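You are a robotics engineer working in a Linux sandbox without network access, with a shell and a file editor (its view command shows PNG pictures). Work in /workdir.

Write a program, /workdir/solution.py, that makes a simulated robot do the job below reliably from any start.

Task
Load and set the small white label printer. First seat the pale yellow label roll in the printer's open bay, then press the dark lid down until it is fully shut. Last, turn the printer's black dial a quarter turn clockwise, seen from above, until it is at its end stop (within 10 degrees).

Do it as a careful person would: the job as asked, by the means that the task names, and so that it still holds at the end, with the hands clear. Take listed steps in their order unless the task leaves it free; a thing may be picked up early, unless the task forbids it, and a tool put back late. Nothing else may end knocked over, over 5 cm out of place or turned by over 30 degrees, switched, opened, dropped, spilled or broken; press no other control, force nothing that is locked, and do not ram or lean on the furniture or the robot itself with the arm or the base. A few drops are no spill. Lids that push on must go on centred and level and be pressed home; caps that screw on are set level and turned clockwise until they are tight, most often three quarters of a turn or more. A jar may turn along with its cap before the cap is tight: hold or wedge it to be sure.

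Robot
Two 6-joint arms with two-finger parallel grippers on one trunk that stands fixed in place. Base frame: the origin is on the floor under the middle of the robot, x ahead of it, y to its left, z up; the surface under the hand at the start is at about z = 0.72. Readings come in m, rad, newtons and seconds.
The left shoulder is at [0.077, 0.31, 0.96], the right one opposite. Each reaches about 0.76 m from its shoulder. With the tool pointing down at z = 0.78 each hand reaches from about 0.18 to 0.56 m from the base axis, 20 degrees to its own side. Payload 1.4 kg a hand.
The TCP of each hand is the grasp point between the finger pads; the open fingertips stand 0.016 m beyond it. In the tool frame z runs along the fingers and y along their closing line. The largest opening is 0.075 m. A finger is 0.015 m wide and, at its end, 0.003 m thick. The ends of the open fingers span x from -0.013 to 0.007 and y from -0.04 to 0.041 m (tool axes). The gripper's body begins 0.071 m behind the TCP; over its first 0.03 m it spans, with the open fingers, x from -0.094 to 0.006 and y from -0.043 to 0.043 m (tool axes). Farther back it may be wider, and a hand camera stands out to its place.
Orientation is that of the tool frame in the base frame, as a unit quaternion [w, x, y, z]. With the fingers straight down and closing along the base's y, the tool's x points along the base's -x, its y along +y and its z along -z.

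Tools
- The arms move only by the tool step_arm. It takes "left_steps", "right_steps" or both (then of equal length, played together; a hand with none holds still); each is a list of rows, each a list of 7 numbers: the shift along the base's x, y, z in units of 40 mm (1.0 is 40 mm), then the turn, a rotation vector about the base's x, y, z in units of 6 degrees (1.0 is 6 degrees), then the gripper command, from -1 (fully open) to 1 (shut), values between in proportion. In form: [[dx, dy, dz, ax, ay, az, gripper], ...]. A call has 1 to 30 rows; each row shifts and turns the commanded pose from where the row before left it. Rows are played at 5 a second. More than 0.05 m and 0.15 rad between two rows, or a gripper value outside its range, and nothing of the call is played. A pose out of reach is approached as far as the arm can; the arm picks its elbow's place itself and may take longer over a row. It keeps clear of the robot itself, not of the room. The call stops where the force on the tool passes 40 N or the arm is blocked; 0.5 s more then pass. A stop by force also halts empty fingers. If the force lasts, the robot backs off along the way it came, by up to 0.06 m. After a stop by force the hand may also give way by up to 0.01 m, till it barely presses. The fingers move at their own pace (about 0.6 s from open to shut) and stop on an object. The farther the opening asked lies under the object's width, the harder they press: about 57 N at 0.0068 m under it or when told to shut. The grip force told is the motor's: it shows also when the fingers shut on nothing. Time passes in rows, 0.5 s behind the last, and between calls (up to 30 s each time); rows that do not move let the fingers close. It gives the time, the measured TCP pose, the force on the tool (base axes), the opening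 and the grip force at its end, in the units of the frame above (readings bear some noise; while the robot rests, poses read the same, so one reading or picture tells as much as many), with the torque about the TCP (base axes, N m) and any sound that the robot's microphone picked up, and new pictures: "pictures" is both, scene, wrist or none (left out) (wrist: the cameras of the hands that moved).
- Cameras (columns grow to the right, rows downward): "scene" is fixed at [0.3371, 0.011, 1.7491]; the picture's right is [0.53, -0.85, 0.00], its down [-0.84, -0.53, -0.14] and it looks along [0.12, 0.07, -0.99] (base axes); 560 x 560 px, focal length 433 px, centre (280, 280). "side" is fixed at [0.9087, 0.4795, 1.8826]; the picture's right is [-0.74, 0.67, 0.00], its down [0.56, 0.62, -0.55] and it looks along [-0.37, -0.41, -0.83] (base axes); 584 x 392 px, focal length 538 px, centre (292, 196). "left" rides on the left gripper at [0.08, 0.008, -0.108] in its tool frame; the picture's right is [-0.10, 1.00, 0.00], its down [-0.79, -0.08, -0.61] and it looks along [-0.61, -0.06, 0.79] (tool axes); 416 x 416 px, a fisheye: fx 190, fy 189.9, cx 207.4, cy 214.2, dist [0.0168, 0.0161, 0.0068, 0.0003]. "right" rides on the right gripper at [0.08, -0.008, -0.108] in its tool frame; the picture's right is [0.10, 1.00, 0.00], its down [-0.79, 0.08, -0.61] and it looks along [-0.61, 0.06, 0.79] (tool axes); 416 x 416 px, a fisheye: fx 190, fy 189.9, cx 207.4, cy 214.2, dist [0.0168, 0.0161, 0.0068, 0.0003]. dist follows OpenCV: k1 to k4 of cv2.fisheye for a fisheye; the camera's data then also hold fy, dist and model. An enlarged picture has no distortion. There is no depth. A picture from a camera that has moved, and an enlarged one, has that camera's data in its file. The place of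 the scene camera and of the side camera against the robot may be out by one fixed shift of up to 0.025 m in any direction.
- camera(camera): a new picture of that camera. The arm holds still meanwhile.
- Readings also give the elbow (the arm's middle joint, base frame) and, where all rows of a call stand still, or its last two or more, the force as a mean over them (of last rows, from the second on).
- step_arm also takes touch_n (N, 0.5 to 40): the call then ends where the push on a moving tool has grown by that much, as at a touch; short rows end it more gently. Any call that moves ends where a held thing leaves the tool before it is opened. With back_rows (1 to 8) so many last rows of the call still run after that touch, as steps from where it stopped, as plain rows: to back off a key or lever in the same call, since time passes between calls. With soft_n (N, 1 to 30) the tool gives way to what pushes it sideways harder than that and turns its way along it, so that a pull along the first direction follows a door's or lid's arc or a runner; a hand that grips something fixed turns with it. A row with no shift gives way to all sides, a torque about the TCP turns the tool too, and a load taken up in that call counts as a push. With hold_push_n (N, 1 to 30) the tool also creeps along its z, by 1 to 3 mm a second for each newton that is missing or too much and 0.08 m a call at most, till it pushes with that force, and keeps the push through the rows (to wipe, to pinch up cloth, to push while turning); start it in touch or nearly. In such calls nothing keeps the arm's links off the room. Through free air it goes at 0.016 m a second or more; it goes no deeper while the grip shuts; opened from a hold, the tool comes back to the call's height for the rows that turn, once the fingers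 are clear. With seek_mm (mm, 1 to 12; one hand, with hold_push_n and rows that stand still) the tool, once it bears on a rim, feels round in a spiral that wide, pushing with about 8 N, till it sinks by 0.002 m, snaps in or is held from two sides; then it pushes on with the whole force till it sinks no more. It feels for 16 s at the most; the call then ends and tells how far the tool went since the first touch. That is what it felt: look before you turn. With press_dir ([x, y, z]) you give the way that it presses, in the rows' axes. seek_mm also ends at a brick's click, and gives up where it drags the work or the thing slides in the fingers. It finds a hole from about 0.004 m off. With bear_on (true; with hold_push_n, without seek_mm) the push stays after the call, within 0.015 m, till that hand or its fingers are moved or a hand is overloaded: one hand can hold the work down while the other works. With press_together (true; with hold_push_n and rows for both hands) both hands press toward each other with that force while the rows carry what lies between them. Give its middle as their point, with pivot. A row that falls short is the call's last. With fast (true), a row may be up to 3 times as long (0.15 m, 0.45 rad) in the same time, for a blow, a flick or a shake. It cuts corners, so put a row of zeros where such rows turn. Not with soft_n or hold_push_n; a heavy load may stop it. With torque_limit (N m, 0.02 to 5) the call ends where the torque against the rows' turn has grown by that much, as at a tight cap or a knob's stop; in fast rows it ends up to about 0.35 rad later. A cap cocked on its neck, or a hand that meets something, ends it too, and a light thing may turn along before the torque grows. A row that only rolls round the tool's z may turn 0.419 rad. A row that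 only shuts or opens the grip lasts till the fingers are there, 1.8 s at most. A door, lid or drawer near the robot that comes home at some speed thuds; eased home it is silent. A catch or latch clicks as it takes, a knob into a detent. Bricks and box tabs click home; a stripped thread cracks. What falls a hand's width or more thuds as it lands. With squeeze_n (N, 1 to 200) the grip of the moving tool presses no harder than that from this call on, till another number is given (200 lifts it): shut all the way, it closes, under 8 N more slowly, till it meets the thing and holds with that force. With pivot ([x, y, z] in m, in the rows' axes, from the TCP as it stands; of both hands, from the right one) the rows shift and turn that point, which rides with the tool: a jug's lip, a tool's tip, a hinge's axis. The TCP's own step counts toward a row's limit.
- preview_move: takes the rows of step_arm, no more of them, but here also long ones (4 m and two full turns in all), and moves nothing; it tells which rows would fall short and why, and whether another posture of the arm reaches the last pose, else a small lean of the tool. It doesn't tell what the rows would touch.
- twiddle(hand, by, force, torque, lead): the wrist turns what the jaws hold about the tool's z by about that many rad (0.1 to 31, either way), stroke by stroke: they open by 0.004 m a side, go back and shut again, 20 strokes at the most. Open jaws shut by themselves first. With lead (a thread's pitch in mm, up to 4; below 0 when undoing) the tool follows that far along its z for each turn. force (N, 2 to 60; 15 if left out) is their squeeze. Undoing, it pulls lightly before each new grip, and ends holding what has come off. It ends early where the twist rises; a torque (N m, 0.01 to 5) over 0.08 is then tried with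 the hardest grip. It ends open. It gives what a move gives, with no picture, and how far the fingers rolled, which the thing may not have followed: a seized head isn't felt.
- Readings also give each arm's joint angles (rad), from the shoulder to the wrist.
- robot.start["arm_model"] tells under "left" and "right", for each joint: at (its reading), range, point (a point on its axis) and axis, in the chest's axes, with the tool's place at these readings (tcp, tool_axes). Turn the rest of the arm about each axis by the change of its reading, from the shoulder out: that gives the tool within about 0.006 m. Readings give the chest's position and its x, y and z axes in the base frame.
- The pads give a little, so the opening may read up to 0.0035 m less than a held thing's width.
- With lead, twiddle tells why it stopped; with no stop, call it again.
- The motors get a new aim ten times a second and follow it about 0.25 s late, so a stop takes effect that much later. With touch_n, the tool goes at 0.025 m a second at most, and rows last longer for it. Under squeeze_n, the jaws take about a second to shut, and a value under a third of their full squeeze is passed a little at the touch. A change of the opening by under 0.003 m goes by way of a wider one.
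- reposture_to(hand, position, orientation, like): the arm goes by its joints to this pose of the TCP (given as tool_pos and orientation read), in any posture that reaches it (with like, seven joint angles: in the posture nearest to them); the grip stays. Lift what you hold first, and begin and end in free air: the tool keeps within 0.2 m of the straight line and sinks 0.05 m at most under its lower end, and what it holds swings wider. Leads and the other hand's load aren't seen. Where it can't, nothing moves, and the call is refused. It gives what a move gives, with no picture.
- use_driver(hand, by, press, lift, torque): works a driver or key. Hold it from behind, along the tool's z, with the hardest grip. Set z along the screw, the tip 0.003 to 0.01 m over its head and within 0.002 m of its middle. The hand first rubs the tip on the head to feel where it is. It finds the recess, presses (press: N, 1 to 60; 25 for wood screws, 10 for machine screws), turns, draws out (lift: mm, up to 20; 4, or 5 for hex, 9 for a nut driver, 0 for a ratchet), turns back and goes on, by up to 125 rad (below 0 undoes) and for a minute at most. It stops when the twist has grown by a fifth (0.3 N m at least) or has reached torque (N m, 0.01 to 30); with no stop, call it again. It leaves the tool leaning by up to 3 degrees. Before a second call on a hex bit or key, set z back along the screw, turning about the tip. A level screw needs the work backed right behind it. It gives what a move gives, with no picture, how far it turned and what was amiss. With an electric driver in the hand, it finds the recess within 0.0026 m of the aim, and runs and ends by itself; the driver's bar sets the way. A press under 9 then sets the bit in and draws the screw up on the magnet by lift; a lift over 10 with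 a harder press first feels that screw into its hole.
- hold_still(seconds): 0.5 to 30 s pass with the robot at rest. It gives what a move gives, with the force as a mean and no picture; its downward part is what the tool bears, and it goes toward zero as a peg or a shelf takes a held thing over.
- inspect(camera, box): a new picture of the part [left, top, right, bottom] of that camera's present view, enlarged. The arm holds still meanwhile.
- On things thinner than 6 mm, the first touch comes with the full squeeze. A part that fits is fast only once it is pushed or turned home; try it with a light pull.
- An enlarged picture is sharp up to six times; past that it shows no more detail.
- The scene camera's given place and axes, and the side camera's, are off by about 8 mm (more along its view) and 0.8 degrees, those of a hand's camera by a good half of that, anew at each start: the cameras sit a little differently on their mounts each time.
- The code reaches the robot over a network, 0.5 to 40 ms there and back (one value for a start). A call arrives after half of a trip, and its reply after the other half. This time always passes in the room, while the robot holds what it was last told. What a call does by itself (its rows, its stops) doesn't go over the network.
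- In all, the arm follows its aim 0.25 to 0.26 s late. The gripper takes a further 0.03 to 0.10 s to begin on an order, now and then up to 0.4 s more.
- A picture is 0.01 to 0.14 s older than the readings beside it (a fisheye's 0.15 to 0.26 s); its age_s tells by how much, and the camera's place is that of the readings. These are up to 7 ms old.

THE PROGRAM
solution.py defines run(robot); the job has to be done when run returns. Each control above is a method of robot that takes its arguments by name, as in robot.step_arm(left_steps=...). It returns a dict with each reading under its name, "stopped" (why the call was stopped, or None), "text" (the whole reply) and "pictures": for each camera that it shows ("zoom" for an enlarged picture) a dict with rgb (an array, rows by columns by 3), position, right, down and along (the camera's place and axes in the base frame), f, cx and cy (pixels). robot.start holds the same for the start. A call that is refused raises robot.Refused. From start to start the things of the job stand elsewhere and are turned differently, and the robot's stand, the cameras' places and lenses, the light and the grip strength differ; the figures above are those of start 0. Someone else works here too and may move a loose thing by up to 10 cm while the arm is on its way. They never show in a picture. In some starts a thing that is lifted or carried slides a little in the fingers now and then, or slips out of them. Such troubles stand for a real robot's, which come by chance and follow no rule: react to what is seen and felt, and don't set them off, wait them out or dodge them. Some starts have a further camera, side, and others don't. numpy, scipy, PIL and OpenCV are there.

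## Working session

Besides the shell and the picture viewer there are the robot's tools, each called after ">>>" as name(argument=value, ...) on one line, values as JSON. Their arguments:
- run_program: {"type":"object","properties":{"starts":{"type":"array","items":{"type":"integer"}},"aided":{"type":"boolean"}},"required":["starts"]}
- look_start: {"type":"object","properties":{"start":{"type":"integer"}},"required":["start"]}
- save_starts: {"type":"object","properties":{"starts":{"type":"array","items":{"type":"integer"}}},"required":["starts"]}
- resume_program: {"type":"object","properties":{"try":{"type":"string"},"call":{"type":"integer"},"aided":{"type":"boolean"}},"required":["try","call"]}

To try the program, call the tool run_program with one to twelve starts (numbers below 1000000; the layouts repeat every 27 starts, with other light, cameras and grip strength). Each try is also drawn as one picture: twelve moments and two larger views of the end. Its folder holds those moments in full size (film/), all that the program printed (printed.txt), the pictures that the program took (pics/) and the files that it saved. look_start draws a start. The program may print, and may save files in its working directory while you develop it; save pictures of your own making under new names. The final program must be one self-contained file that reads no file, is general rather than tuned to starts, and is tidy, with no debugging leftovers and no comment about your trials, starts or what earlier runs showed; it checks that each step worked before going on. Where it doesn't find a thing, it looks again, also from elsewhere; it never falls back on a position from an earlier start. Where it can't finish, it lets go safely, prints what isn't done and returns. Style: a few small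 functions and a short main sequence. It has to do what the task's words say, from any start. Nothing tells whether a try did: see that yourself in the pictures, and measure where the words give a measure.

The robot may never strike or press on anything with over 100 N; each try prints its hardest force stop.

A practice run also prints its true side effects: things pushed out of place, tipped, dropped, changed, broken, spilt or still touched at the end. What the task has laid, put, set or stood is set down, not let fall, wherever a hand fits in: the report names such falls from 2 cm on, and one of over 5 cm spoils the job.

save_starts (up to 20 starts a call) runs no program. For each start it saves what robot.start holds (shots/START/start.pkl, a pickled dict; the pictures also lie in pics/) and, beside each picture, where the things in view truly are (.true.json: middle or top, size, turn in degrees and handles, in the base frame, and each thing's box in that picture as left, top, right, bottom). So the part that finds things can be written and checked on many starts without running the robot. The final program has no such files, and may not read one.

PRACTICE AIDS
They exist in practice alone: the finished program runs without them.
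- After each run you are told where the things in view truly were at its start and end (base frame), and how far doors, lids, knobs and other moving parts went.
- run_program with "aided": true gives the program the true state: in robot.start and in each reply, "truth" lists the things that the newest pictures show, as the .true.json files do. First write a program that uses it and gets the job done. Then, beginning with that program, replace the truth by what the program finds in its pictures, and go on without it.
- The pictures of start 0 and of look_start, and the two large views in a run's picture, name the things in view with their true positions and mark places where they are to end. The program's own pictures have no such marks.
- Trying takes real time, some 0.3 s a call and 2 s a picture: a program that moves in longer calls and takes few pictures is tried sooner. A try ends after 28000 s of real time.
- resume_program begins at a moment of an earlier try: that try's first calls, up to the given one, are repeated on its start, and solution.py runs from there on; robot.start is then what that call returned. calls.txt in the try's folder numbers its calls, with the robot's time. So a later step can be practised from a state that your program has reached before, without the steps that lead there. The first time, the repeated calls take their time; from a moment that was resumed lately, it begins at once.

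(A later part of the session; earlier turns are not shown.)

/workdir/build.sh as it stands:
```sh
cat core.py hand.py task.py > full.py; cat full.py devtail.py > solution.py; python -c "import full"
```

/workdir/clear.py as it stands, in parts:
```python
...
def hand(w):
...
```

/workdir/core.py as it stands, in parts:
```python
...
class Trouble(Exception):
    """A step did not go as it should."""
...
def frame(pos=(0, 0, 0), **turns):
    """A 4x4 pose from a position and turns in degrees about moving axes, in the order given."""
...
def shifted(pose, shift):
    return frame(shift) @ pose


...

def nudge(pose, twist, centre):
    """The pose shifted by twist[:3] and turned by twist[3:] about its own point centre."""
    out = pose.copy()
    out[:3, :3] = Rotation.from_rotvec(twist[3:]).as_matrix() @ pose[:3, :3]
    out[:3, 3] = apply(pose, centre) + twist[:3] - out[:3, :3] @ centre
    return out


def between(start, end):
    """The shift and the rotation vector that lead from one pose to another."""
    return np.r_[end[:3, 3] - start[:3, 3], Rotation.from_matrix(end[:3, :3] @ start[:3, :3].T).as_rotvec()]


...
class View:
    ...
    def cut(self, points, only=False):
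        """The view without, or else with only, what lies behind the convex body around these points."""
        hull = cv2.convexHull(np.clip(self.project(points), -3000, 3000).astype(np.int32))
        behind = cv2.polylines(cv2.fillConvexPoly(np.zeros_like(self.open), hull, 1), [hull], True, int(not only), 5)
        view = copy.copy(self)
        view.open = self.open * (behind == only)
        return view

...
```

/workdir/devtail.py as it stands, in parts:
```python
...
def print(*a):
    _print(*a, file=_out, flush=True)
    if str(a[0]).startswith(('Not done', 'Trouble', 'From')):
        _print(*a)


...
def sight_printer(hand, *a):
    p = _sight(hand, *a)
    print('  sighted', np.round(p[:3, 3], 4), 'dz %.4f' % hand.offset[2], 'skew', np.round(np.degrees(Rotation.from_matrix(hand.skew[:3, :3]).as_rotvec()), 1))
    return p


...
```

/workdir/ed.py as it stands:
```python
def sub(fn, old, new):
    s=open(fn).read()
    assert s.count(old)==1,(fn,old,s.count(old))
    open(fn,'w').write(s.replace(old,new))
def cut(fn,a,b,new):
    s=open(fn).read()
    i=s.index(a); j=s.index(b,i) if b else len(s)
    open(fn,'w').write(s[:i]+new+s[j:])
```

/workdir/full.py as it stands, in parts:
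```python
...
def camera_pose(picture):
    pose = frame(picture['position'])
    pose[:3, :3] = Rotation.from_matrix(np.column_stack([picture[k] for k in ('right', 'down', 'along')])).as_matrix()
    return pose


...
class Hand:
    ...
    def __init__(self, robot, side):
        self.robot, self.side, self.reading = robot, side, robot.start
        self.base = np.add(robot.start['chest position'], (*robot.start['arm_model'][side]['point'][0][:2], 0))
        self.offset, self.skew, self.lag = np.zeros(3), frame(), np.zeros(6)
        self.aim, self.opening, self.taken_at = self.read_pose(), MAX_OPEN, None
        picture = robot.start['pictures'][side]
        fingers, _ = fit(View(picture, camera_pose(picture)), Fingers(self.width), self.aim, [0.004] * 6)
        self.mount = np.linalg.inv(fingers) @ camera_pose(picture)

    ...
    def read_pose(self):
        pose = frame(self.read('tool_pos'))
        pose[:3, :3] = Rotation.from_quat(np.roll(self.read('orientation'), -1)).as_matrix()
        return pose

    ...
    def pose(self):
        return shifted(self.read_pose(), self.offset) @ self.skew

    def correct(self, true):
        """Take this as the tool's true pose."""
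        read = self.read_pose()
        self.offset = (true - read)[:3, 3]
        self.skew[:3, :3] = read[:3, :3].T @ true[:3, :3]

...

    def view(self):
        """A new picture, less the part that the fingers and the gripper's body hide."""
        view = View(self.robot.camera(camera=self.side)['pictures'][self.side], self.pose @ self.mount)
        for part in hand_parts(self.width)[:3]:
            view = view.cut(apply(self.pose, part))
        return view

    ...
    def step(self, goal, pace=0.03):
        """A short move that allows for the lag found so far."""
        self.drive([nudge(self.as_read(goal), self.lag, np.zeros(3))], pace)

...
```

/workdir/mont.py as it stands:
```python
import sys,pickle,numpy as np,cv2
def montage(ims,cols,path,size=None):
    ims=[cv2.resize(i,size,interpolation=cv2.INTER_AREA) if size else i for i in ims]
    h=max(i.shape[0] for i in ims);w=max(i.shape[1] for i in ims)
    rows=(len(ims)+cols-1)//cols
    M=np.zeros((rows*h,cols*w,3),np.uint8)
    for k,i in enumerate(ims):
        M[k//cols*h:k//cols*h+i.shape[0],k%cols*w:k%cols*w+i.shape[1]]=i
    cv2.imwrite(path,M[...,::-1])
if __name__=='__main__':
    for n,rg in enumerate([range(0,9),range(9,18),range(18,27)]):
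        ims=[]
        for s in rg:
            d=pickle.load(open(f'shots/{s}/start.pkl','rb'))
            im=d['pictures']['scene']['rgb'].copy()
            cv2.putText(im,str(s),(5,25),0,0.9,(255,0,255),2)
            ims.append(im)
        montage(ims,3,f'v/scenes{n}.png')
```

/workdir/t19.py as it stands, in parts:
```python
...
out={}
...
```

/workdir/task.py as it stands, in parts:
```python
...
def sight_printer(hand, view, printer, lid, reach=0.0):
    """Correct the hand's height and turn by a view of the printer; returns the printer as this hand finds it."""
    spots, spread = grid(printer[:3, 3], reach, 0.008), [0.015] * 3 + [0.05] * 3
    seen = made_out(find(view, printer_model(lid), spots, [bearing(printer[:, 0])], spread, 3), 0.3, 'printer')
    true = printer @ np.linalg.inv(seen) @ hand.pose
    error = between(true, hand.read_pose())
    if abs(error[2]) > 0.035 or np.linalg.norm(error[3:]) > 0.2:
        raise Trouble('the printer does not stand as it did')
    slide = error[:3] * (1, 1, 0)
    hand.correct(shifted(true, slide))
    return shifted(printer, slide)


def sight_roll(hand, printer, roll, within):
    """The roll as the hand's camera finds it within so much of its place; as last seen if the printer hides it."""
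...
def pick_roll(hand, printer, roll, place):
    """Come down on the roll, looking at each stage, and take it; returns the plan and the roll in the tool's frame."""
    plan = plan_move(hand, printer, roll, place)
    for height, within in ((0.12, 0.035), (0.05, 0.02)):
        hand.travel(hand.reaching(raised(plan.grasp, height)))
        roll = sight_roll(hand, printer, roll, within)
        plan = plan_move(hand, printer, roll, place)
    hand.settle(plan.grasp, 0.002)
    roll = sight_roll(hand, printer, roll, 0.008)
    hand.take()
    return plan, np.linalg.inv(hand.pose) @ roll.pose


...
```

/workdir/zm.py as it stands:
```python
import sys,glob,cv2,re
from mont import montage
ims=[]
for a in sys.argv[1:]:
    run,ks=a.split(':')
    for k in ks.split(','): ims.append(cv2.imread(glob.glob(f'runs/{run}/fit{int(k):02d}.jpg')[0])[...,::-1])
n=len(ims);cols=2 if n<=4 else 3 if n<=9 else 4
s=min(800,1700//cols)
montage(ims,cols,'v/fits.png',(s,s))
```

```bash
cd /workdir && grep -B5 -A3 'slipped' runs/027_start1012/log.txt | cut -c1-330; echo; grep -A22 'SURVEY read_dial -29.1' runs/027_start1003/log.txt | cut -c1-250;  grep -A22 'SURVEY read_dial 52.9' runs/027_start1003/log.txt | cut -c1-250
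```

```text
  find#25 roll q 0.18 [0.5762 0.0685 0.7449] yaw -0.0 nh 1 f 190 cpu 1.0
  find#26 roll q 0.47 [0.5764 0.0686 0.7449] yaw -0.0 nh 1 f 190 cpu 1.0
  find#27 roll q 0.13 [0.5762 0.0685 0.7449] yaw -0.0 nh 1 f 190 cpu 1.0
   mv l t 119.3 [0.5775 0.0695 0.7625] err [-0.4 -0.5  2. ] [0.1 0.1 0. ] lag [ 0  0 12  0 -1  0] F [ 4.4 -1.9 -0.6] M [ 0.01  0.04 -0.01] w 0.0507 52.0 slack 0.041  
   mv l t 121.8 [0.5921 0.062  0.8129] err [0. 0. 0.] [0. 0. 0.] lag [0 0 0 0 0 0] F [ 0.5  1.  -0.4] M [ 0.05  0.03 -0.01] w 0.0001 32.8 slack 0.040 stopped in row 6 (left hand): the held thing left the tool; the commanded pose is now the measured one 
Trouble: the roll slipped out of the fingers
   mv l t 124.2 [0.604  0.0553 0.8922] err [ -1.7   0.7 -10.2] [ 0.6  1.1 -0.1] lag [0 0 0 0 0 0] F [ 0.6 -0.2 -1.3] M [-0.02  0.01 -0.02] w 0.0001 33.1 slack 0.040  
   mv l t 128.3 [0.25   0.3303 1.0172] err [ 0.   0.3 -2.8] [ 0.2 -0.3  0.5] lag [0 0 0 0 0 0] F [3.5 0.7 1.9] M [ 0.02 -0.02  0.04] w 0.0001 32.6 slack 0.151  
   TRUE scene [(' roll', [0.592, 0.06, 0.742], -139.0, 0), ('l lid', 105.0), (' dial', -30.0)]
--
  find#38 roll q 0.41 [0.594  0.0555 0.7442] yaw -0.0 nh 1 f 190 cpu 0.8
  find#39 roll q 0.40 [0.5939 0.0556 0.7443] yaw -0.0 nh 1 f 190 cpu 0.7
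  find#40 roll q 0.45 [0.594  0.0555 0.7442] yaw -0.0 nh 1 f 190 cpu 0.8
   mv l t 178.3 [0.5952 0.0592 0.7574] err [-0.2 -1.  -0.5] [ 0.   0.2 -0.2] lag [ 0  1 -4  0  0  0] F [-4.4 -0.7  1.5] M [ 0.07 -0.05  0.02] w 0.0509 52.0 slack 0.062  
   mv l t 180.7 [0.6084 0.0551 0.7984] err [0. 0. 0.] [0. 0. 0.] lag [0 0 0 0 0 0] F [-1.3  0.6  0. ] M [-0.03  0.01 -0.01] w 0.0001 31.7 slack 0.060 stopped in row 6 (left hand): the held thing left the tool; the commanded pose is now the measured one 
Trouble: the roll slipped out of the fingers
   mv l t 183.1 [0.624  0.0515 0.8825] err [-1.4  1.2 -8.2] [0.2 0.8 0.2] lag [0 0 0 0 0 0] F [ 3.1 -1.1 -1.9] M [ 0.02 -0.02  0.  ] w 0.0001 31.6 slack 0.061  
   mv l t 187.4 [0.2505 0.3291 1.0201] err [ 0.5 -0.9  0.1] [-0.2  0.4 -0.4] lag [0 0 0 0 0 0] F [ 1.  -0.9 -1. ] M [-0.03 -0.02 -0.03] w 0.0001 31.3 slack 0.148  
   TRUE scene [(' roll', [0.612, 0.054, 0.742], -139.0, 0), ('l lid', 105.0), (' dial', -30.0)]

SURVEY read_dial -29.1
   mv l t 189.7 [ 0.4911 -0.0398  0.8764] err [ 1.  -0.8  6.9] [-0.8 -0.1 -0.1] lag [0 0 0 0 0 0] F [-6.1  5.3 -0.6] M [-0.06 -0.02 -0.04] w 0.0322 0.1 slack 0.042  
   TRUE left [(' roll', [0.575, -0.144, 0.754], 28.0, 0), ('l lid', -0.0), (' dial', -30.0), ('inter', [0.546, -0.121, 0.759], -135.0, 0)]
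  find#36 printer q 0.66 [ 0.5359 -0.1362  0.7192] yaw -134.7 nh 1 f 190 cpu 1.1
  sighted [ 0.5409 -0.1326  0.72  ] dz -0.0058 skew [-4.4  3.3 -0.9]
   mv l t 192.4 [ 0.5146 -0.0746  0.8347] err [0.9 0.7 7.1] [-0.3  0.4  0.2] lag [0 0 0 0 0 0] F [-5.6  5.2  0.7] M [-0.02  0.04  0.02] w 0.0322 0.0 slack 0.036  
   mv l t 193.6 [ 0.5156 -0.077   0.8311] err [ 1.9 -1.7  3.5] [-0.5 -0.4  0.3] lag [-1 -1 -6  0  0  0] F [-1.8  3.5  1.3] M [-0.01  0.01 -0.06] w 0.0322 0.0 slack 0.038  
   TRUE left [(' roll', [0.575, -0.144, 0.754], 28.0, 0), ('l lid', -0.0), (' dial', -30.0), ('inter', [0.546, -0.121, 0.759], -135.0, 0)]
  find#37 printer q 0.60 [ 0.5404 -0.1326  0.7225] yaw -134.4 nh 1 f 190 cpu 1.1
  sighted [ 0.5409 -0.1325  0.72  ] dz -0.0083 skew [-4.5  3.  -0.6]
   mv l t 195.9 [ 0.5152 -0.0776  0.8025] err [ 1.4 -2.5  4.9] [-0.1 -0.6 -0. ] lag [-1 -1 -6  0  0  0] F [0.3 0.2 1.8] M [ 0.06  0.04 -0.01] w 0.0322 0.0 slack 0.041  
   mv l t 197.1 [ 0.5152 -0.0767  0.7997] err [ 1.4 -1.6  2.1] [-0.1 -0.5 -0. ] lag [ -2   1 -10   0   0   0] F [0.3 0.3 1.8] M [ 0.03 -0.02  0.  ] w 0.0322 0.1 slack 0.042  
   mv l t 198.2 [ 0.5136 -0.0753  0.798 ] err [-0.2 -0.2  0.4] [ 0.  -0.2 -0. ] lag [ -3   3 -11   0   1   0] F [-1.   0.3  2.1] M [ 0.   -0.03  0.02] w 0.0322 0.0 slack 0.043  
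   mv l t 200.2 [ 0.5135 -0.0755  0.7971] err [-0.3 -0.4 -0.5] [ 0.2 -0.1  0. ] lag [ -3   3 -11   0   1   0] F [ 1.1 -0.4  1.4] M [ 0.02  0.06 -0.02] w 0.0102 0.1 slack 0.042  
   mv l t 201.8 [ 0.5147 -0.0729  0.7967] err [ 0.4  0.9 -0.9] [ 0.4 -0.2  0.4] lag [ -3   3 -11   0   1   0] F [ 0.8 -1.8  1.8] M [ 0.07 -0.02  0.08] w 0.0103 0.8 slack 0.045  
   mv l t 203.3 [ 0.5157 -0.0712  0.7971] err [ 0.6  1.4 -0.5] [ 0.5 -0.6  0.8] lag [ -3   3 -11   0   1   0] F [-6.6  5.1  1.1] M [-0.04 -0.08  0.07] w 0.0102 0.1 slack 0.045  
   mv l t 204.8 [ 0.5173 -0.0703  0.7975] err [ 1.2  1.3 -0.1] [ 0.6 -0.7  0.8] lag [ -3   3 -11   0   1   0] F [-0.8  1.2  1.6] M [0.12 0.02 0.08] w 0.0102 0.1 slack 0.038  
   mv l t 206.4 [ 0.5194 -0.0691  0.7974] err [ 2.3  1.9 -0.2] [ 0.5 -1.   0.9] lag [ -3   3 -11   0   1   0] F [-6.8  4.2 -0.1] M [ 0.06 -0.08  0.06] w 0.0102 0.4 slack 0.029  
   mv l t 207.9 [ 0.5202 -0.0701  0.7977] err [3.  0.6 0.1] [-0.2 -0.9  1. ] lag [ -3   3 -11   0   1   0] F [ 2.4 -0.6  1.7] M [0.07 0.   0.09] w 0.0104 0.3 slack 0.027  
   mv l t 209.4 [ 0.5207 -0.0699  0.7985] err [3.4 0.3 1.1] [-0.4 -1.   0.7] lag [ -3   3 -11   0   1   0] F [ 1.7 -0.9  1.5] M [ 0.07 -0.02  0.11] w 0.0105 0.9 slack 0.029  
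   mv l t 211.0 [ 0.5215 -0.0701  0.7993] err [ 3.9 -0.6  2.2] [-0.2 -1.3  0.9] lag [ -3   3 -11   0   1   0] F [ 3.3 -2.   2.3] M [0.12 0.1  0.07] w 0.0104 0.3 slack 0.031  
   mv l t 212.5 [ 0.5226 -0.0686  0.7999] err [4.3 0.2 3.1] [-0.2 -1.6  0.9] lag [ -3   3 -11   0   1   0] F [-6.6  3.9  1.3] M [ 0.05 -0.05  0.16] w 0.0111 5.1 slack 0.029  
   mv l t 214.4 [ 0.5281 -0.0726  0.8032] err [ 9.8 -3.8  6.4] [-1.5 -2.9  0.9] lag [ -3   3 -11   0   1   0] F [-2.8  1.4  1.7] M [ 0.04 -0.05  0.14] w 0.0321 0.1 slack 0.029  
SURVEY read_dial 52.9
   mv l t 249.5 [ 0.4907 -0.0357  0.8764] err [2.9 1.4 6.9] [-0.7 -0.2  0.1] lag [0 0 0 0 0 0] F [-2.3  3.6 -0.1] M [-0.03  0.03 -0.02] w 0.0321 0.0 slack 0.040  
   TRUE left [(' roll', [0.575, -0.144, 0.754], 28.0, 0), ('l lid', -0.0), (' dial', 52.7), ('inter', [0.546, -0.121, 0.759], -135.0, 0)]
  find#41 printer q 0.68 [ 0.5415 -0.1326  0.718 ] yaw -135.1 nh 1 f 190 cpu 1.0
  sighted [ 0.5412 -0.1322  0.72  ] dz -0.0059 skew [-4.6  3.3 -1. ]
   mv l t 254.5 [ 0.519  -0.0677  0.8336] err [1.5 1.7 6.5] [ 0.1 -0.5  0.3] lag [0 0 0 0 0 0] F [-7.5  4.6 -0.6] M [-0.01 -0.06  0.06] w 0.0321 0.0 slack 0.028  
   mv l t 255.6 [ 0.5199 -0.069   0.8324] err [2.4 0.4 5.3] [-0.  -0.7  0.2] lag [-1 -1 -5  0  0  0] F [-1.7  0.9  1.4] M [0.07 0.04 0.04] w 0.0321 0.0 slack 0.028  
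   mv l t 256.8 [ 0.5176 -0.0694  0.8267] err [ 0.1 -0.  -0.4] [-0.2  0.  -0. ] lag [-3 -2 -9  0  1  0] F [ 0.4 -0.6  2. ] M [0.02 0.01 0.02] w 0.0321 0.1 slack 0.029  
   TRUE left [(' roll', [0.575, -0.144, 0.754], 28.0, 0), ('l lid', -0.0), (' dial', 52.7), ('inter', [0.546, -0.121, 0.759], -135.0, 0)]
  find#42 printer q 0.57 [ 0.5562 -0.1394  0.7324] yaw -134.0 nh 1 f 190 cpu 1.4
  sighted [ 0.5452 -0.1316  0.72  ] dz -0.0094 skew [ 1.8  6.7 -3.5]
   mv l t 259.4 [ 0.5222 -0.0667  0.7919] err [-1.5  2.4 -5.6] [ 0.3  0.5 -0.4] lag [-3 -2 -9  0  1  0] F [-7.4  4.3  1.3] M [ 0.02 -0.06  0.02] w 0.0321 0.1 slack 0.028  
   mv l t 260.5 [ 0.524  -0.0699  0.7954] err [ 0.3 -0.8 -2.1] [-0.2  0.2 -0.1] lag [-2 -4 -5  0  1  0] F [ 2.9 -2.5  0.1] M [0.03 0.02 0.04] w 0.0321 0.0 slack 0.027  
   mv l t 261.6 [ 0.5221 -0.0698  0.7932] err [-1.6 -0.7 -4.3] [-0.1  0.6  0.2] lag [-2 -3 -3  0  0  0] F [ 5.8 -2.6 -0.2] M [-0.01  0.05  0.  ] w 0.0321 0.1 slack 0.028  
   mv l t 262.8 [ 0.5226 -0.0687  0.7931] err [-1.1  0.4 -4.4] [0.1 0.6 0.1] lag [-1 -2  0  0  0  0] F [ 2.3 -1.  -1.1] M [-0.03  0.02  0.  ] w 0.0321 0.1 slack 0.028  
   mv l t 263.9 [ 0.5225 -0.0686  0.7934] err [-1.2  0.5 -4.1] [0.1 0.6 0.1] lag [ 0 -3  4  0 -1  0] F [ 2.2 -1.7 -0.8] M [-0.06  0.01  0.  ] w 0.0321 0.1 slack 0.028  
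   mv l t 266.0 [ 0.5223 -0.0688  0.7935] err [-0.4 -0.1 -0.7] [-0.   0.1 -0.1] lag [ 1 -3  7  0 -1  0] F [ 3.8 -2.6  0.2] M [-0.04  0.07 -0.04] w 0.0268 58.6 slack 0.028  
   mv l t 267.1 [ 0.5225 -0.0685  0.7939] err [-1.2  0.6 -3.6] [0.3 0.6 0.2] lag [ 1 -3  7  0 -1  0] F [ 1.7 -0.7 -0.4] M [-0.11  0.02 -0.02] w 0.0268 58.1 slack 0.028  
   mv l t 268.2 [ 0.5228 -0.0675  0.7939] err [-1.1  1.5 -3.6] [ 0.7 -0.4 -0.1] lag [ 1 -3  7  0 -1  0] F [-7.1  4.2 -2.3] M [-0.11 -0.07 -0.01] w 0.0267 58.3 slack 0.027  
   mv l t 269.4 [ 0.5236 -0.0676  0.7942] err [-0.3  1.4 -3.2] [ 0.9 -0.2  0.3] lag [ 1 -3  7  0 -1  0] F [ 3.3 -2.5  0.4] M [ 0.04 -0.03  0.1 ] w 0.0264 58.1 slack 0.026  
   mv l t 270.6 [ 0.5241 -0.064   0.8037] err [0. 0. 0.] [0. 0. 0.] lag [0 0 0 0 0 0] F [ 1.1 -0.7 -1.2] M [0.01 0.04 0.  ] w 0.0103 0.1 slack 0.026 stopped in row 3 (left hand): the held thing left the tool; the commanded pose is now the measured on
   mv l t 272.5 [ 0.5242 -0.0642  0.8006] err [ 0.1 -0.2 -3.1] [ 0.1 -0.1  0. ] lag [0 0 0 0 0 0] F [ 4.3 -2.4  0.6] M [ 0.02  0.05 -0.02] w 0.0322 0.0 slack 0.026  
Trouble: stopped in row 3 (left hand): the held thing left the tool; the commanded pose is now the measured one
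```

```bash
cd /workdir && export OMP_NUM_THREADS=1 OPENBLAS_NUM_THREADS=1 && cat > t29.py <<'E'
import sys,glob,re,numpy as np
num=lambda s:[float(x) for x in s.split()]
for f in sorted(sum([glob.glob(f'runs/{p}*/log.txt') for p in sys.argv[1:]],[])):
    prev=None;out=[]
    for l in open(f):
        if l.startswith('SURVEY'): prev=None;step=l.split()[1][5:]
        m=re.match(r'\s+find#(\d+) printer q ([\d.]+) \[(.*?)\].* f 1\d\d ',l)
        if m: k,q,seen=m.group(1),float(m.group(2)),np.array(num(m.group(3)))
        m=re.match(r'\s+sighted \[(.*?)\] dz (\S+) skew \[(.*?)\]',l)
        if m:
            cur=np.array(num(m.group(1))),float(m.group(2)),np.array(num(m.group(3)))
            if prev: out.append('%s#%s q%.2f seen %.0f tip %.0f dz %.0f sk %.1f'%(step,k,q,1000*np.linalg.norm(seen-prev[0]),1000*np.linalg.norm(cur[0]-prev[0]),1000*(cur[1]-prev[1]),np.linalg.norm(cur[2]-prev[2])))
            prev=cur
    print(f.split('/')[1][4:],' | '.join(out))
E
python t29.py 021 022 026_start40 027; python zm.py 027_start1003:41,42,36,37
```

```text
start17 roll#11 q0.55 seen 4 tip 3 dz -4 sk 1.9 | dial#25 q0.61 seen 2 tip 2 dz -1 sk 1.5
start18 roll#19 q0.56 seen 4 tip 2 dz -3 sk 0.9 | dial#33 q0.62 seen 1 tip 0 dz -0 sk 0.3
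start19 roll#11 q0.62 seen 3 tip 2 dz -3 sk 1.5 | dial#25 q0.65 seen 1 tip 1 dz -1 sk 0.3
start2 roll#11 q0.40 seen 4 tip 3 dz 0 sk 0.6 | roll#30 q0.60 seen 3 tip 2 dz -3 sk 0.9 | dial#44 q0.70 seen 2 tip 0 dz -2 sk 0.2
start20 roll#11 q0.56 seen 4 tip 2 dz -3 sk 1.5 | dial#25 q0.57 seen 1 tip 1 dz 1 sk 0.8
start21 roll#19 q0.51 seen 4 tip 2 dz -3 sk 0.9 | dial#33 q0.60 seen 3 tip 3 dz -1 sk 0.3
start3 roll#11 q0.59 seen 3 tip 3 dz -3 sk 1.7 | dial#25 q0.63 seen 4 tip 3 dz -1 sk 1.2
start36 roll#11 q0.63 seen 8 tip 1 dz -5 sk 2.8 | dial#25 q0.61 seen 3 tip 4 dz -1 sk 1.3
start23 roll#18 q0.61 seen 9 tip 2 dz -8 sk 0.5 | dial#32 q0.61 seen 2 tip 1 dz 1 sk 1.0
start24 roll#11 q0.54 seen 3 tip 1 dz -2 sk 1.5 | dial#25 q0.58 seen 2 tip 3 dz 0 sk 2.2
start25 roll#11 q0.54 seen 2 tip 0 dz -1 sk 0.6 | dial#25 q0.63 seen 1 tip 1 dz 1 sk 0.7
start26 roll#11 q0.55 seen 3 tip 2 dz -2 sk 0.3 | dial#25 q0.62 seen 1 tip 1 dz -0 sk 0.2
start27 roll#19 q0.42 seen 5 tip 1 dz 2 sk 1.3 | roll#31 q0.57 seen 6 tip 3 dz -1 sk 1.5 | dial#45 q0.70 seen 1 tip 1 dz -1 sk 0.5
start28 roll#11 q0.59 seen 3 tip 1 dz -2 sk 0.6 | dial#25 q0.64 seen 1 tip 1 dz -1 sk 0.3
start32 roll#11 q0.61 seen 3 tip 1 dz -2 sk 0.6 | dial#25 q0.63 seen 4 tip 3 dz -2 sk 1.0
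start33 roll#11 q0.55 seen 3 tip 4 dz -3 sk 1.8 | dial#25 q0.65 seen 2 tip 2 dz 0 sk 0.5
start34 roll#11 q0.58 seen 2 tip 4 dz -2 sk 1.2 | dial#25 q0.56 seen 2 tip 5 dz 1 sk 1.6
start37 roll#34 q0.54 seen 3 tip 4 dz -2 sk 1.0 | dial#48 q0.58 seen 1 tip 1 dz 1 sk 0.7
start40 roll#15 q0.56 seen 4 tip 2 dz -2 sk 1.0 | dial#29 q0.59 seen 1 tip 1 dz -1 sk 0.2
start1001 roll#13 q0.61 seen 3 tip 1 dz -3 sk 0.2 | dial#27 q0.65 seen 2 tip 0 dz -2 sk 0.5
start1003 roll#23 q0.54 seen 3 tip 3 dz -2 sk 1.1 | dial#37 q0.60 seen 3 tip 0 dz -3 sk 0.4 | dial#42 q0.57 seen 21 tip 4 dz -4 sk 7.7
start1012 roll#52 q0.59 seen 3 tip 0 dz -3 sk 0.9 | dial#66 q0.60 seen 1 tip 1 dz -1 sk 0.4
```

View /workdir/v/fits.png

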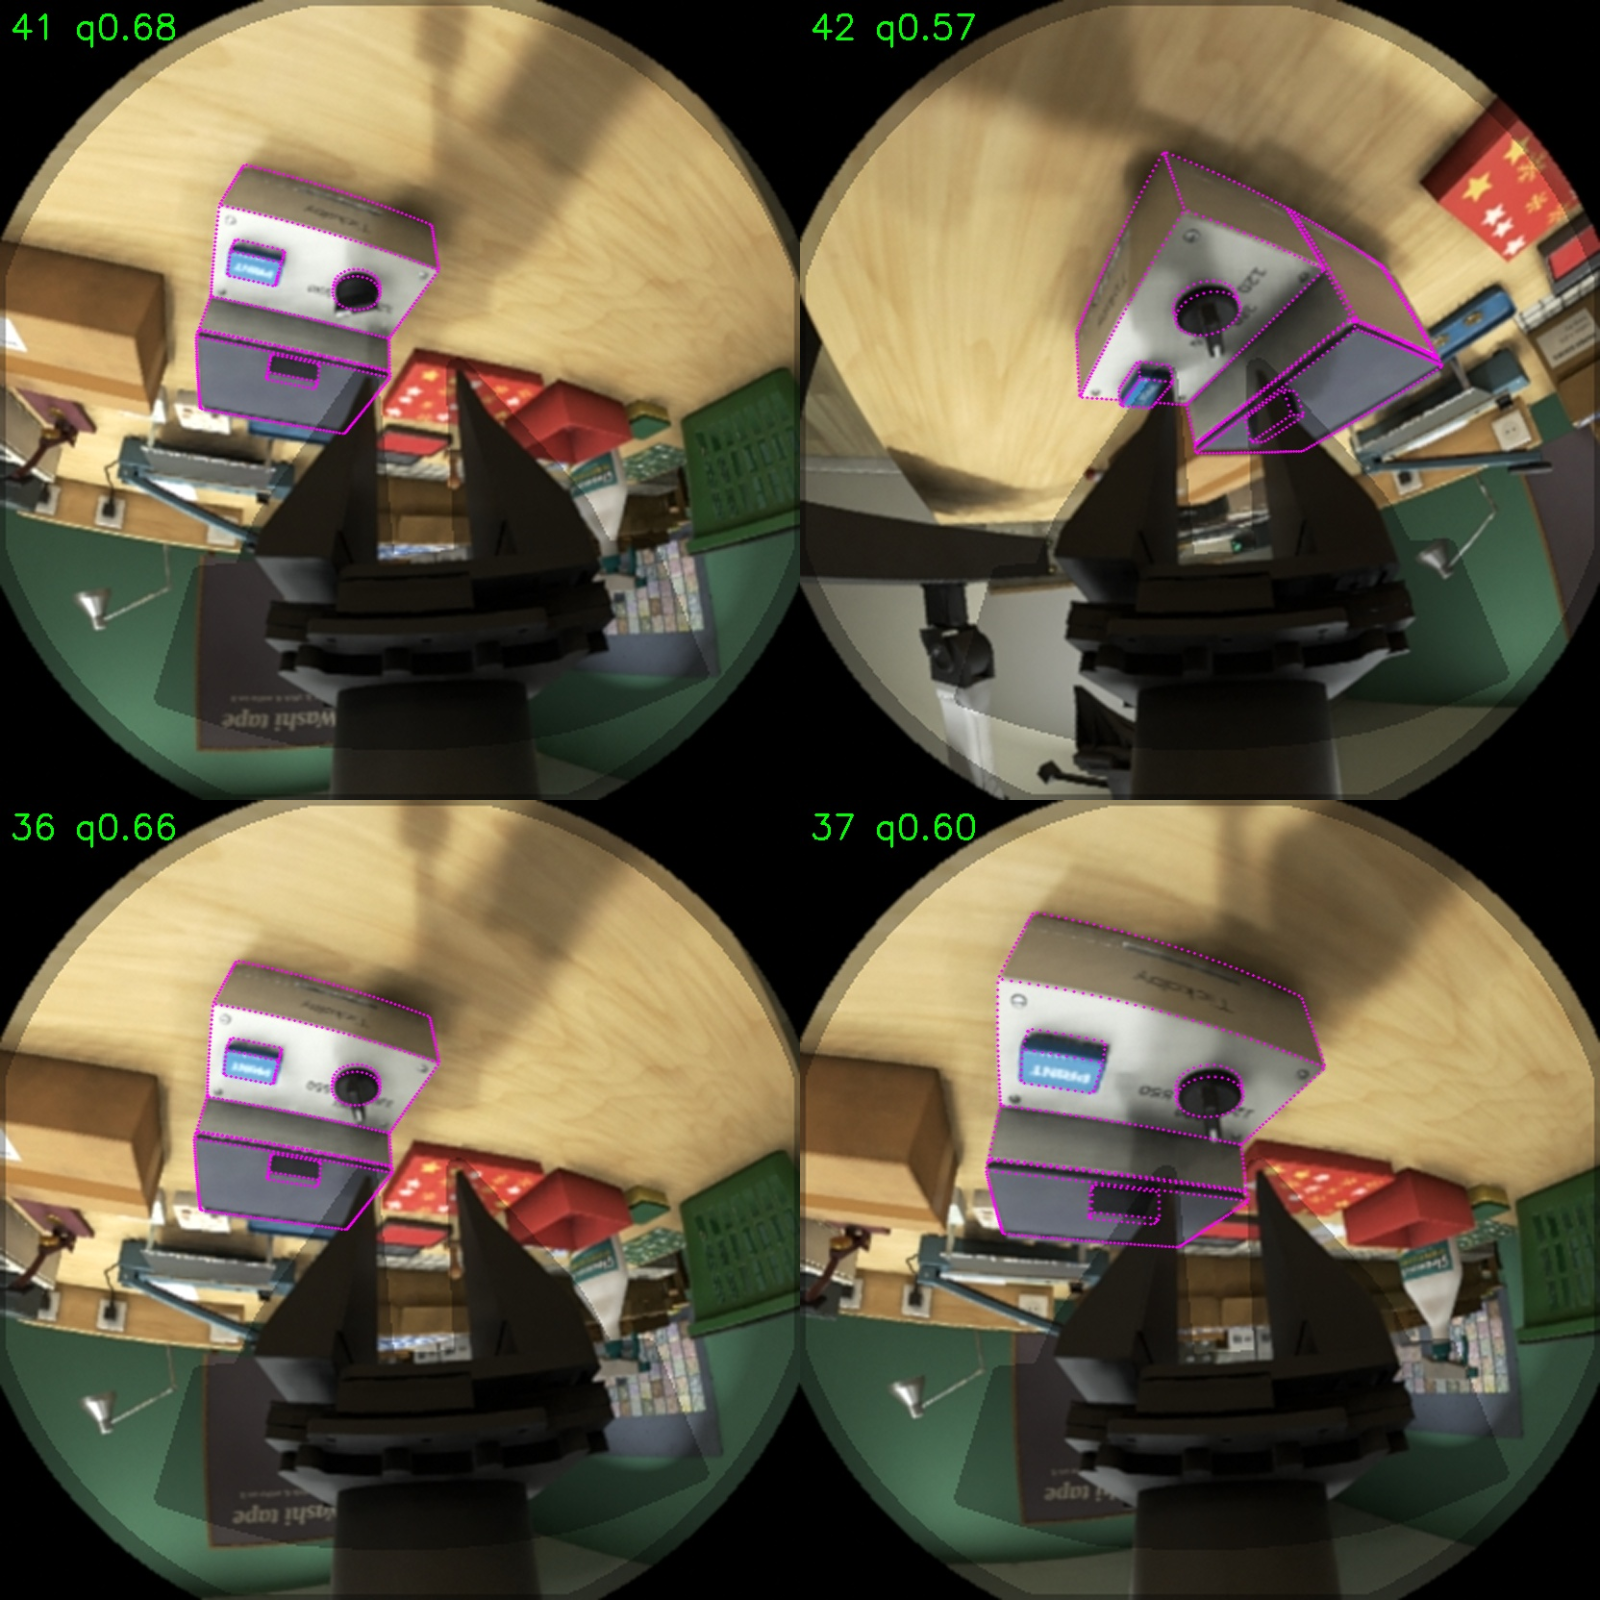

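```bash
cd /workdir && export OMP_NUM_THREADS=1 OPENBLAS_NUM_THREADS=1 && cat > t30.py <<'E'
import sys,glob,re,pickle,numpy as np
from full import *
rv=lambda M:np.degrees(Rotation.from_matrix(M).as_rotvec())
rows=[]
for d in sorted(sum([glob.glob(f'runs/{p}*') for p in sys.argv[1:]],[])):
    try: F=pickle.load(open(d+'/fits.pkl','rb'))
    except Exception: continue
    S={'left':[],'right':[]}
    for l in open(d+'/log.txt'):
        if l.startswith('SURVEY'): step=l.split()[1][5:]
        m=re.match(r'\s+overview#\d+ \w+ \[.*\] yaw (\S+)',l)
        if m: yaw=float(m.group(1))
        m=re.match(r'\s+mv (\w) ',l)
        if m: side={'l':'left','r':'right'}[m.group(1)]
        m=re.match(r'\s+find#(\d+) printer q ([\d.]+).* f 1\d\d ',l)
        if m: f=F[int(m.group(1))]
        m=re.match(r'\s+sighted \[(.*?)\] dz (\S+) skew \[(.*?)\]',l)
        if m and f['q']>0.5:
            sk=Rotation.from_rotvec(np.radians([float(x) for x in m.group(3).split()])).as_matrix()
            a=-1 if side=='left' else 1
            M=Rotation.from_matrix(np.array([[0.1*a,1,0],[-.79,.08*a,-.61],[-.61,.06*a,.79]]).T).as_matrix()
            R=camera_pose(f['camera'])[:3,:3]@M.T
            S[side].append((step,R,sk))
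    for side,s in S.items():
        for i in range(len(s)):
            for j in range(i+1,len(s)):
                (_,R1,k1),(_,R2,k2)=s[i],s[j]
                rows.append((np.linalg.norm(rv(R1.T@R2)),rv(k1),rv(R2.T@R1@k1@R1.T@R2),rv(k2)))
ang=np.array([r[0] for r in rows]);T,B,K=(np.array([r[k] for r in rows]) for k in (1,2,3))
for lo,hi in ((0,15),(15,30),(30,50),(50,180)):
    m=(ang>=lo)&(ang<hi)
    print(lo,hi,m.sum(),[(w,round(float(np.sqrt(np.mean(np.sum(((1-w)*T[m]+w*B[m]-K[m])**2,1)))),2)) for w in (0,.5,1)])
E
python t30.py 021 022 026 027
```

```text
0 15 88 [(0, 0.84), (0.5, 0.82), (1, 0.82)]
15 30 79 [(0, 1.2), (0.5, 1.12), (1, 1.31)]
30 50 26 [(0, 1.38), (0.5, 1.24), (1, 1.42)]
50 180 10 [(0, 4.91), (0.5, 3.21), (1, 2.25)]
```

```bash
cd /workdir && export OMP_NUM_THREADS=1 OPENBLAS_NUM_THREADS=1 && cp full.py full_027.py && grep -n 'nudge(' full.py && python - <<'E'
from ed import *
sub('core.py','def nudge(pose, twist, centre):','def nudge(pose, twist, centre=(0, 0, 0)):')
sub('hand.py','''        self.offset, self.skew, self.lag = np.zeros(3), frame(), np.zeros(6)
''','''        self.correction, self.lag = np.zeros(6), np.zeros(6)
''')
cut('hand.py','        return shifted(self.read_pose(), self.offset) @ self.skew','    def view(self):','''        return nudge(self.read_pose(), self.correction)

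    def as_read(self, pose):
        return nudge(pose, -self.correction)

''')
sub('hand.py','nudge(self.as_read(goal), self.lag, np.zeros(3))','nudge(self.as_read(goal), self.lag)')
sub('task.py','''    true = printer @ np.linalg.inv(seen) @ hand.pose
    error = between(true, hand.read_pose())
    if abs(error[2]) > 0.035 or np.linalg.norm(error[3:]) > 0.2:
        raise Trouble('the printer does not stand as it did')
    slide = error[:3] * (1, 1, 0)
    hand.correct(shifted(true, slide))
    return shifted(printer, slide)
''','''    error = between(hand.read_pose(), printer @ np.linalg.inv(seen) @ hand.pose)
    if abs(error[2]) > 0.035 or np.linalg.norm(error[3:]) > 0.2:
        raise Trouble('the printer does not stand as it did')
    hand.correction = np.r_[0, 0, error[2:]]
    return shifted(printer, -error[:3] * (1, 1, 0))
''')
sub('task.py','sight_roll(hand, printer, roll, 0.008)','sight_roll(hand, printer, roll, 0.01)')
sub('devtail.py',"hand.offset[2], 'skew', np.round(np.degrees(Rotation.from_matrix(hand.skew[:3, :3]).as_rotvec()), 1))","hand.correction[2], 'skew', np.round(np.degrees(hand.correction[3:]), 1))")
E
sh build.sh; grep -n 'offset\b\|skew\|\.correct' full.py; python t15.py | head -4
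```

```text
70:def nudge(pose, twist, centre):
379:            points, expected = model.patches(view.eye_in(nudge(pose, mean, model.centre)), 50)
387:    return nudge(pose, mean, model.centre)
413:        moved = [view.project(apply(nudge(pose, 1e-5 * e, model.centre), points)) for e in np.eye(6)]
421:        pose = nudge(pose, step, model.centre)
553:        self.drive([nudge(self.as_read(goal), self.lag, np.zeros(3))], pace)
573:        self.drive([nudge(self.aim, np.r_[0, 0, 0, turn], shoulder)], pace=0.015)
101:    """Brightness, blueness and greenness; exposure and colour cast only offset them."""
412:        pixels, normals, offset, trust = edge_offsets(view, apply(pose, points), tangents @ pose[:3, :3].T, reach)
418:            weight = 0.3 * np.nan_to_num(trust) / (1 + ((offset - slope @ step) / (0.35 * reach)) ** 2) ** 2
420:                                   (slope.T * weight) @ offset - stiffness * strayed)
422:    matched = (np.abs(offset - slope @ step) < 1.2) & (trust > 0.2)
469:        self.correction, self.lag = np.zeros(6), np.zeros(6)
489:        return nudge(self.read_pose(), self.correction)
492:        return nudge(pose, -self.correction)
712:    hand.correction = np.r_[0, 0, error[2:]]
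0 tilt 25 a -30 lean 0 [0.58 1.01 1.06 0.65 1.71 0.29] e 0.0000 margin 0.88 3
0 tilt 25 a 68 lean 9 [ 0.51  1.09  0.89  0.95  1.15 -1.46] e 0.0001 margin 0.58 3
2 tilt 28 a -30 lean 0 [0.5  1.01 1.08 0.58 1.68 0.21] e 0.0001 margin 0.96 3
2 tilt 28 a 68 lean 13 [ 0.4   1.11  0.88  0.93  1.08 -1.57] e 0.0000 margin 0.48 5
```

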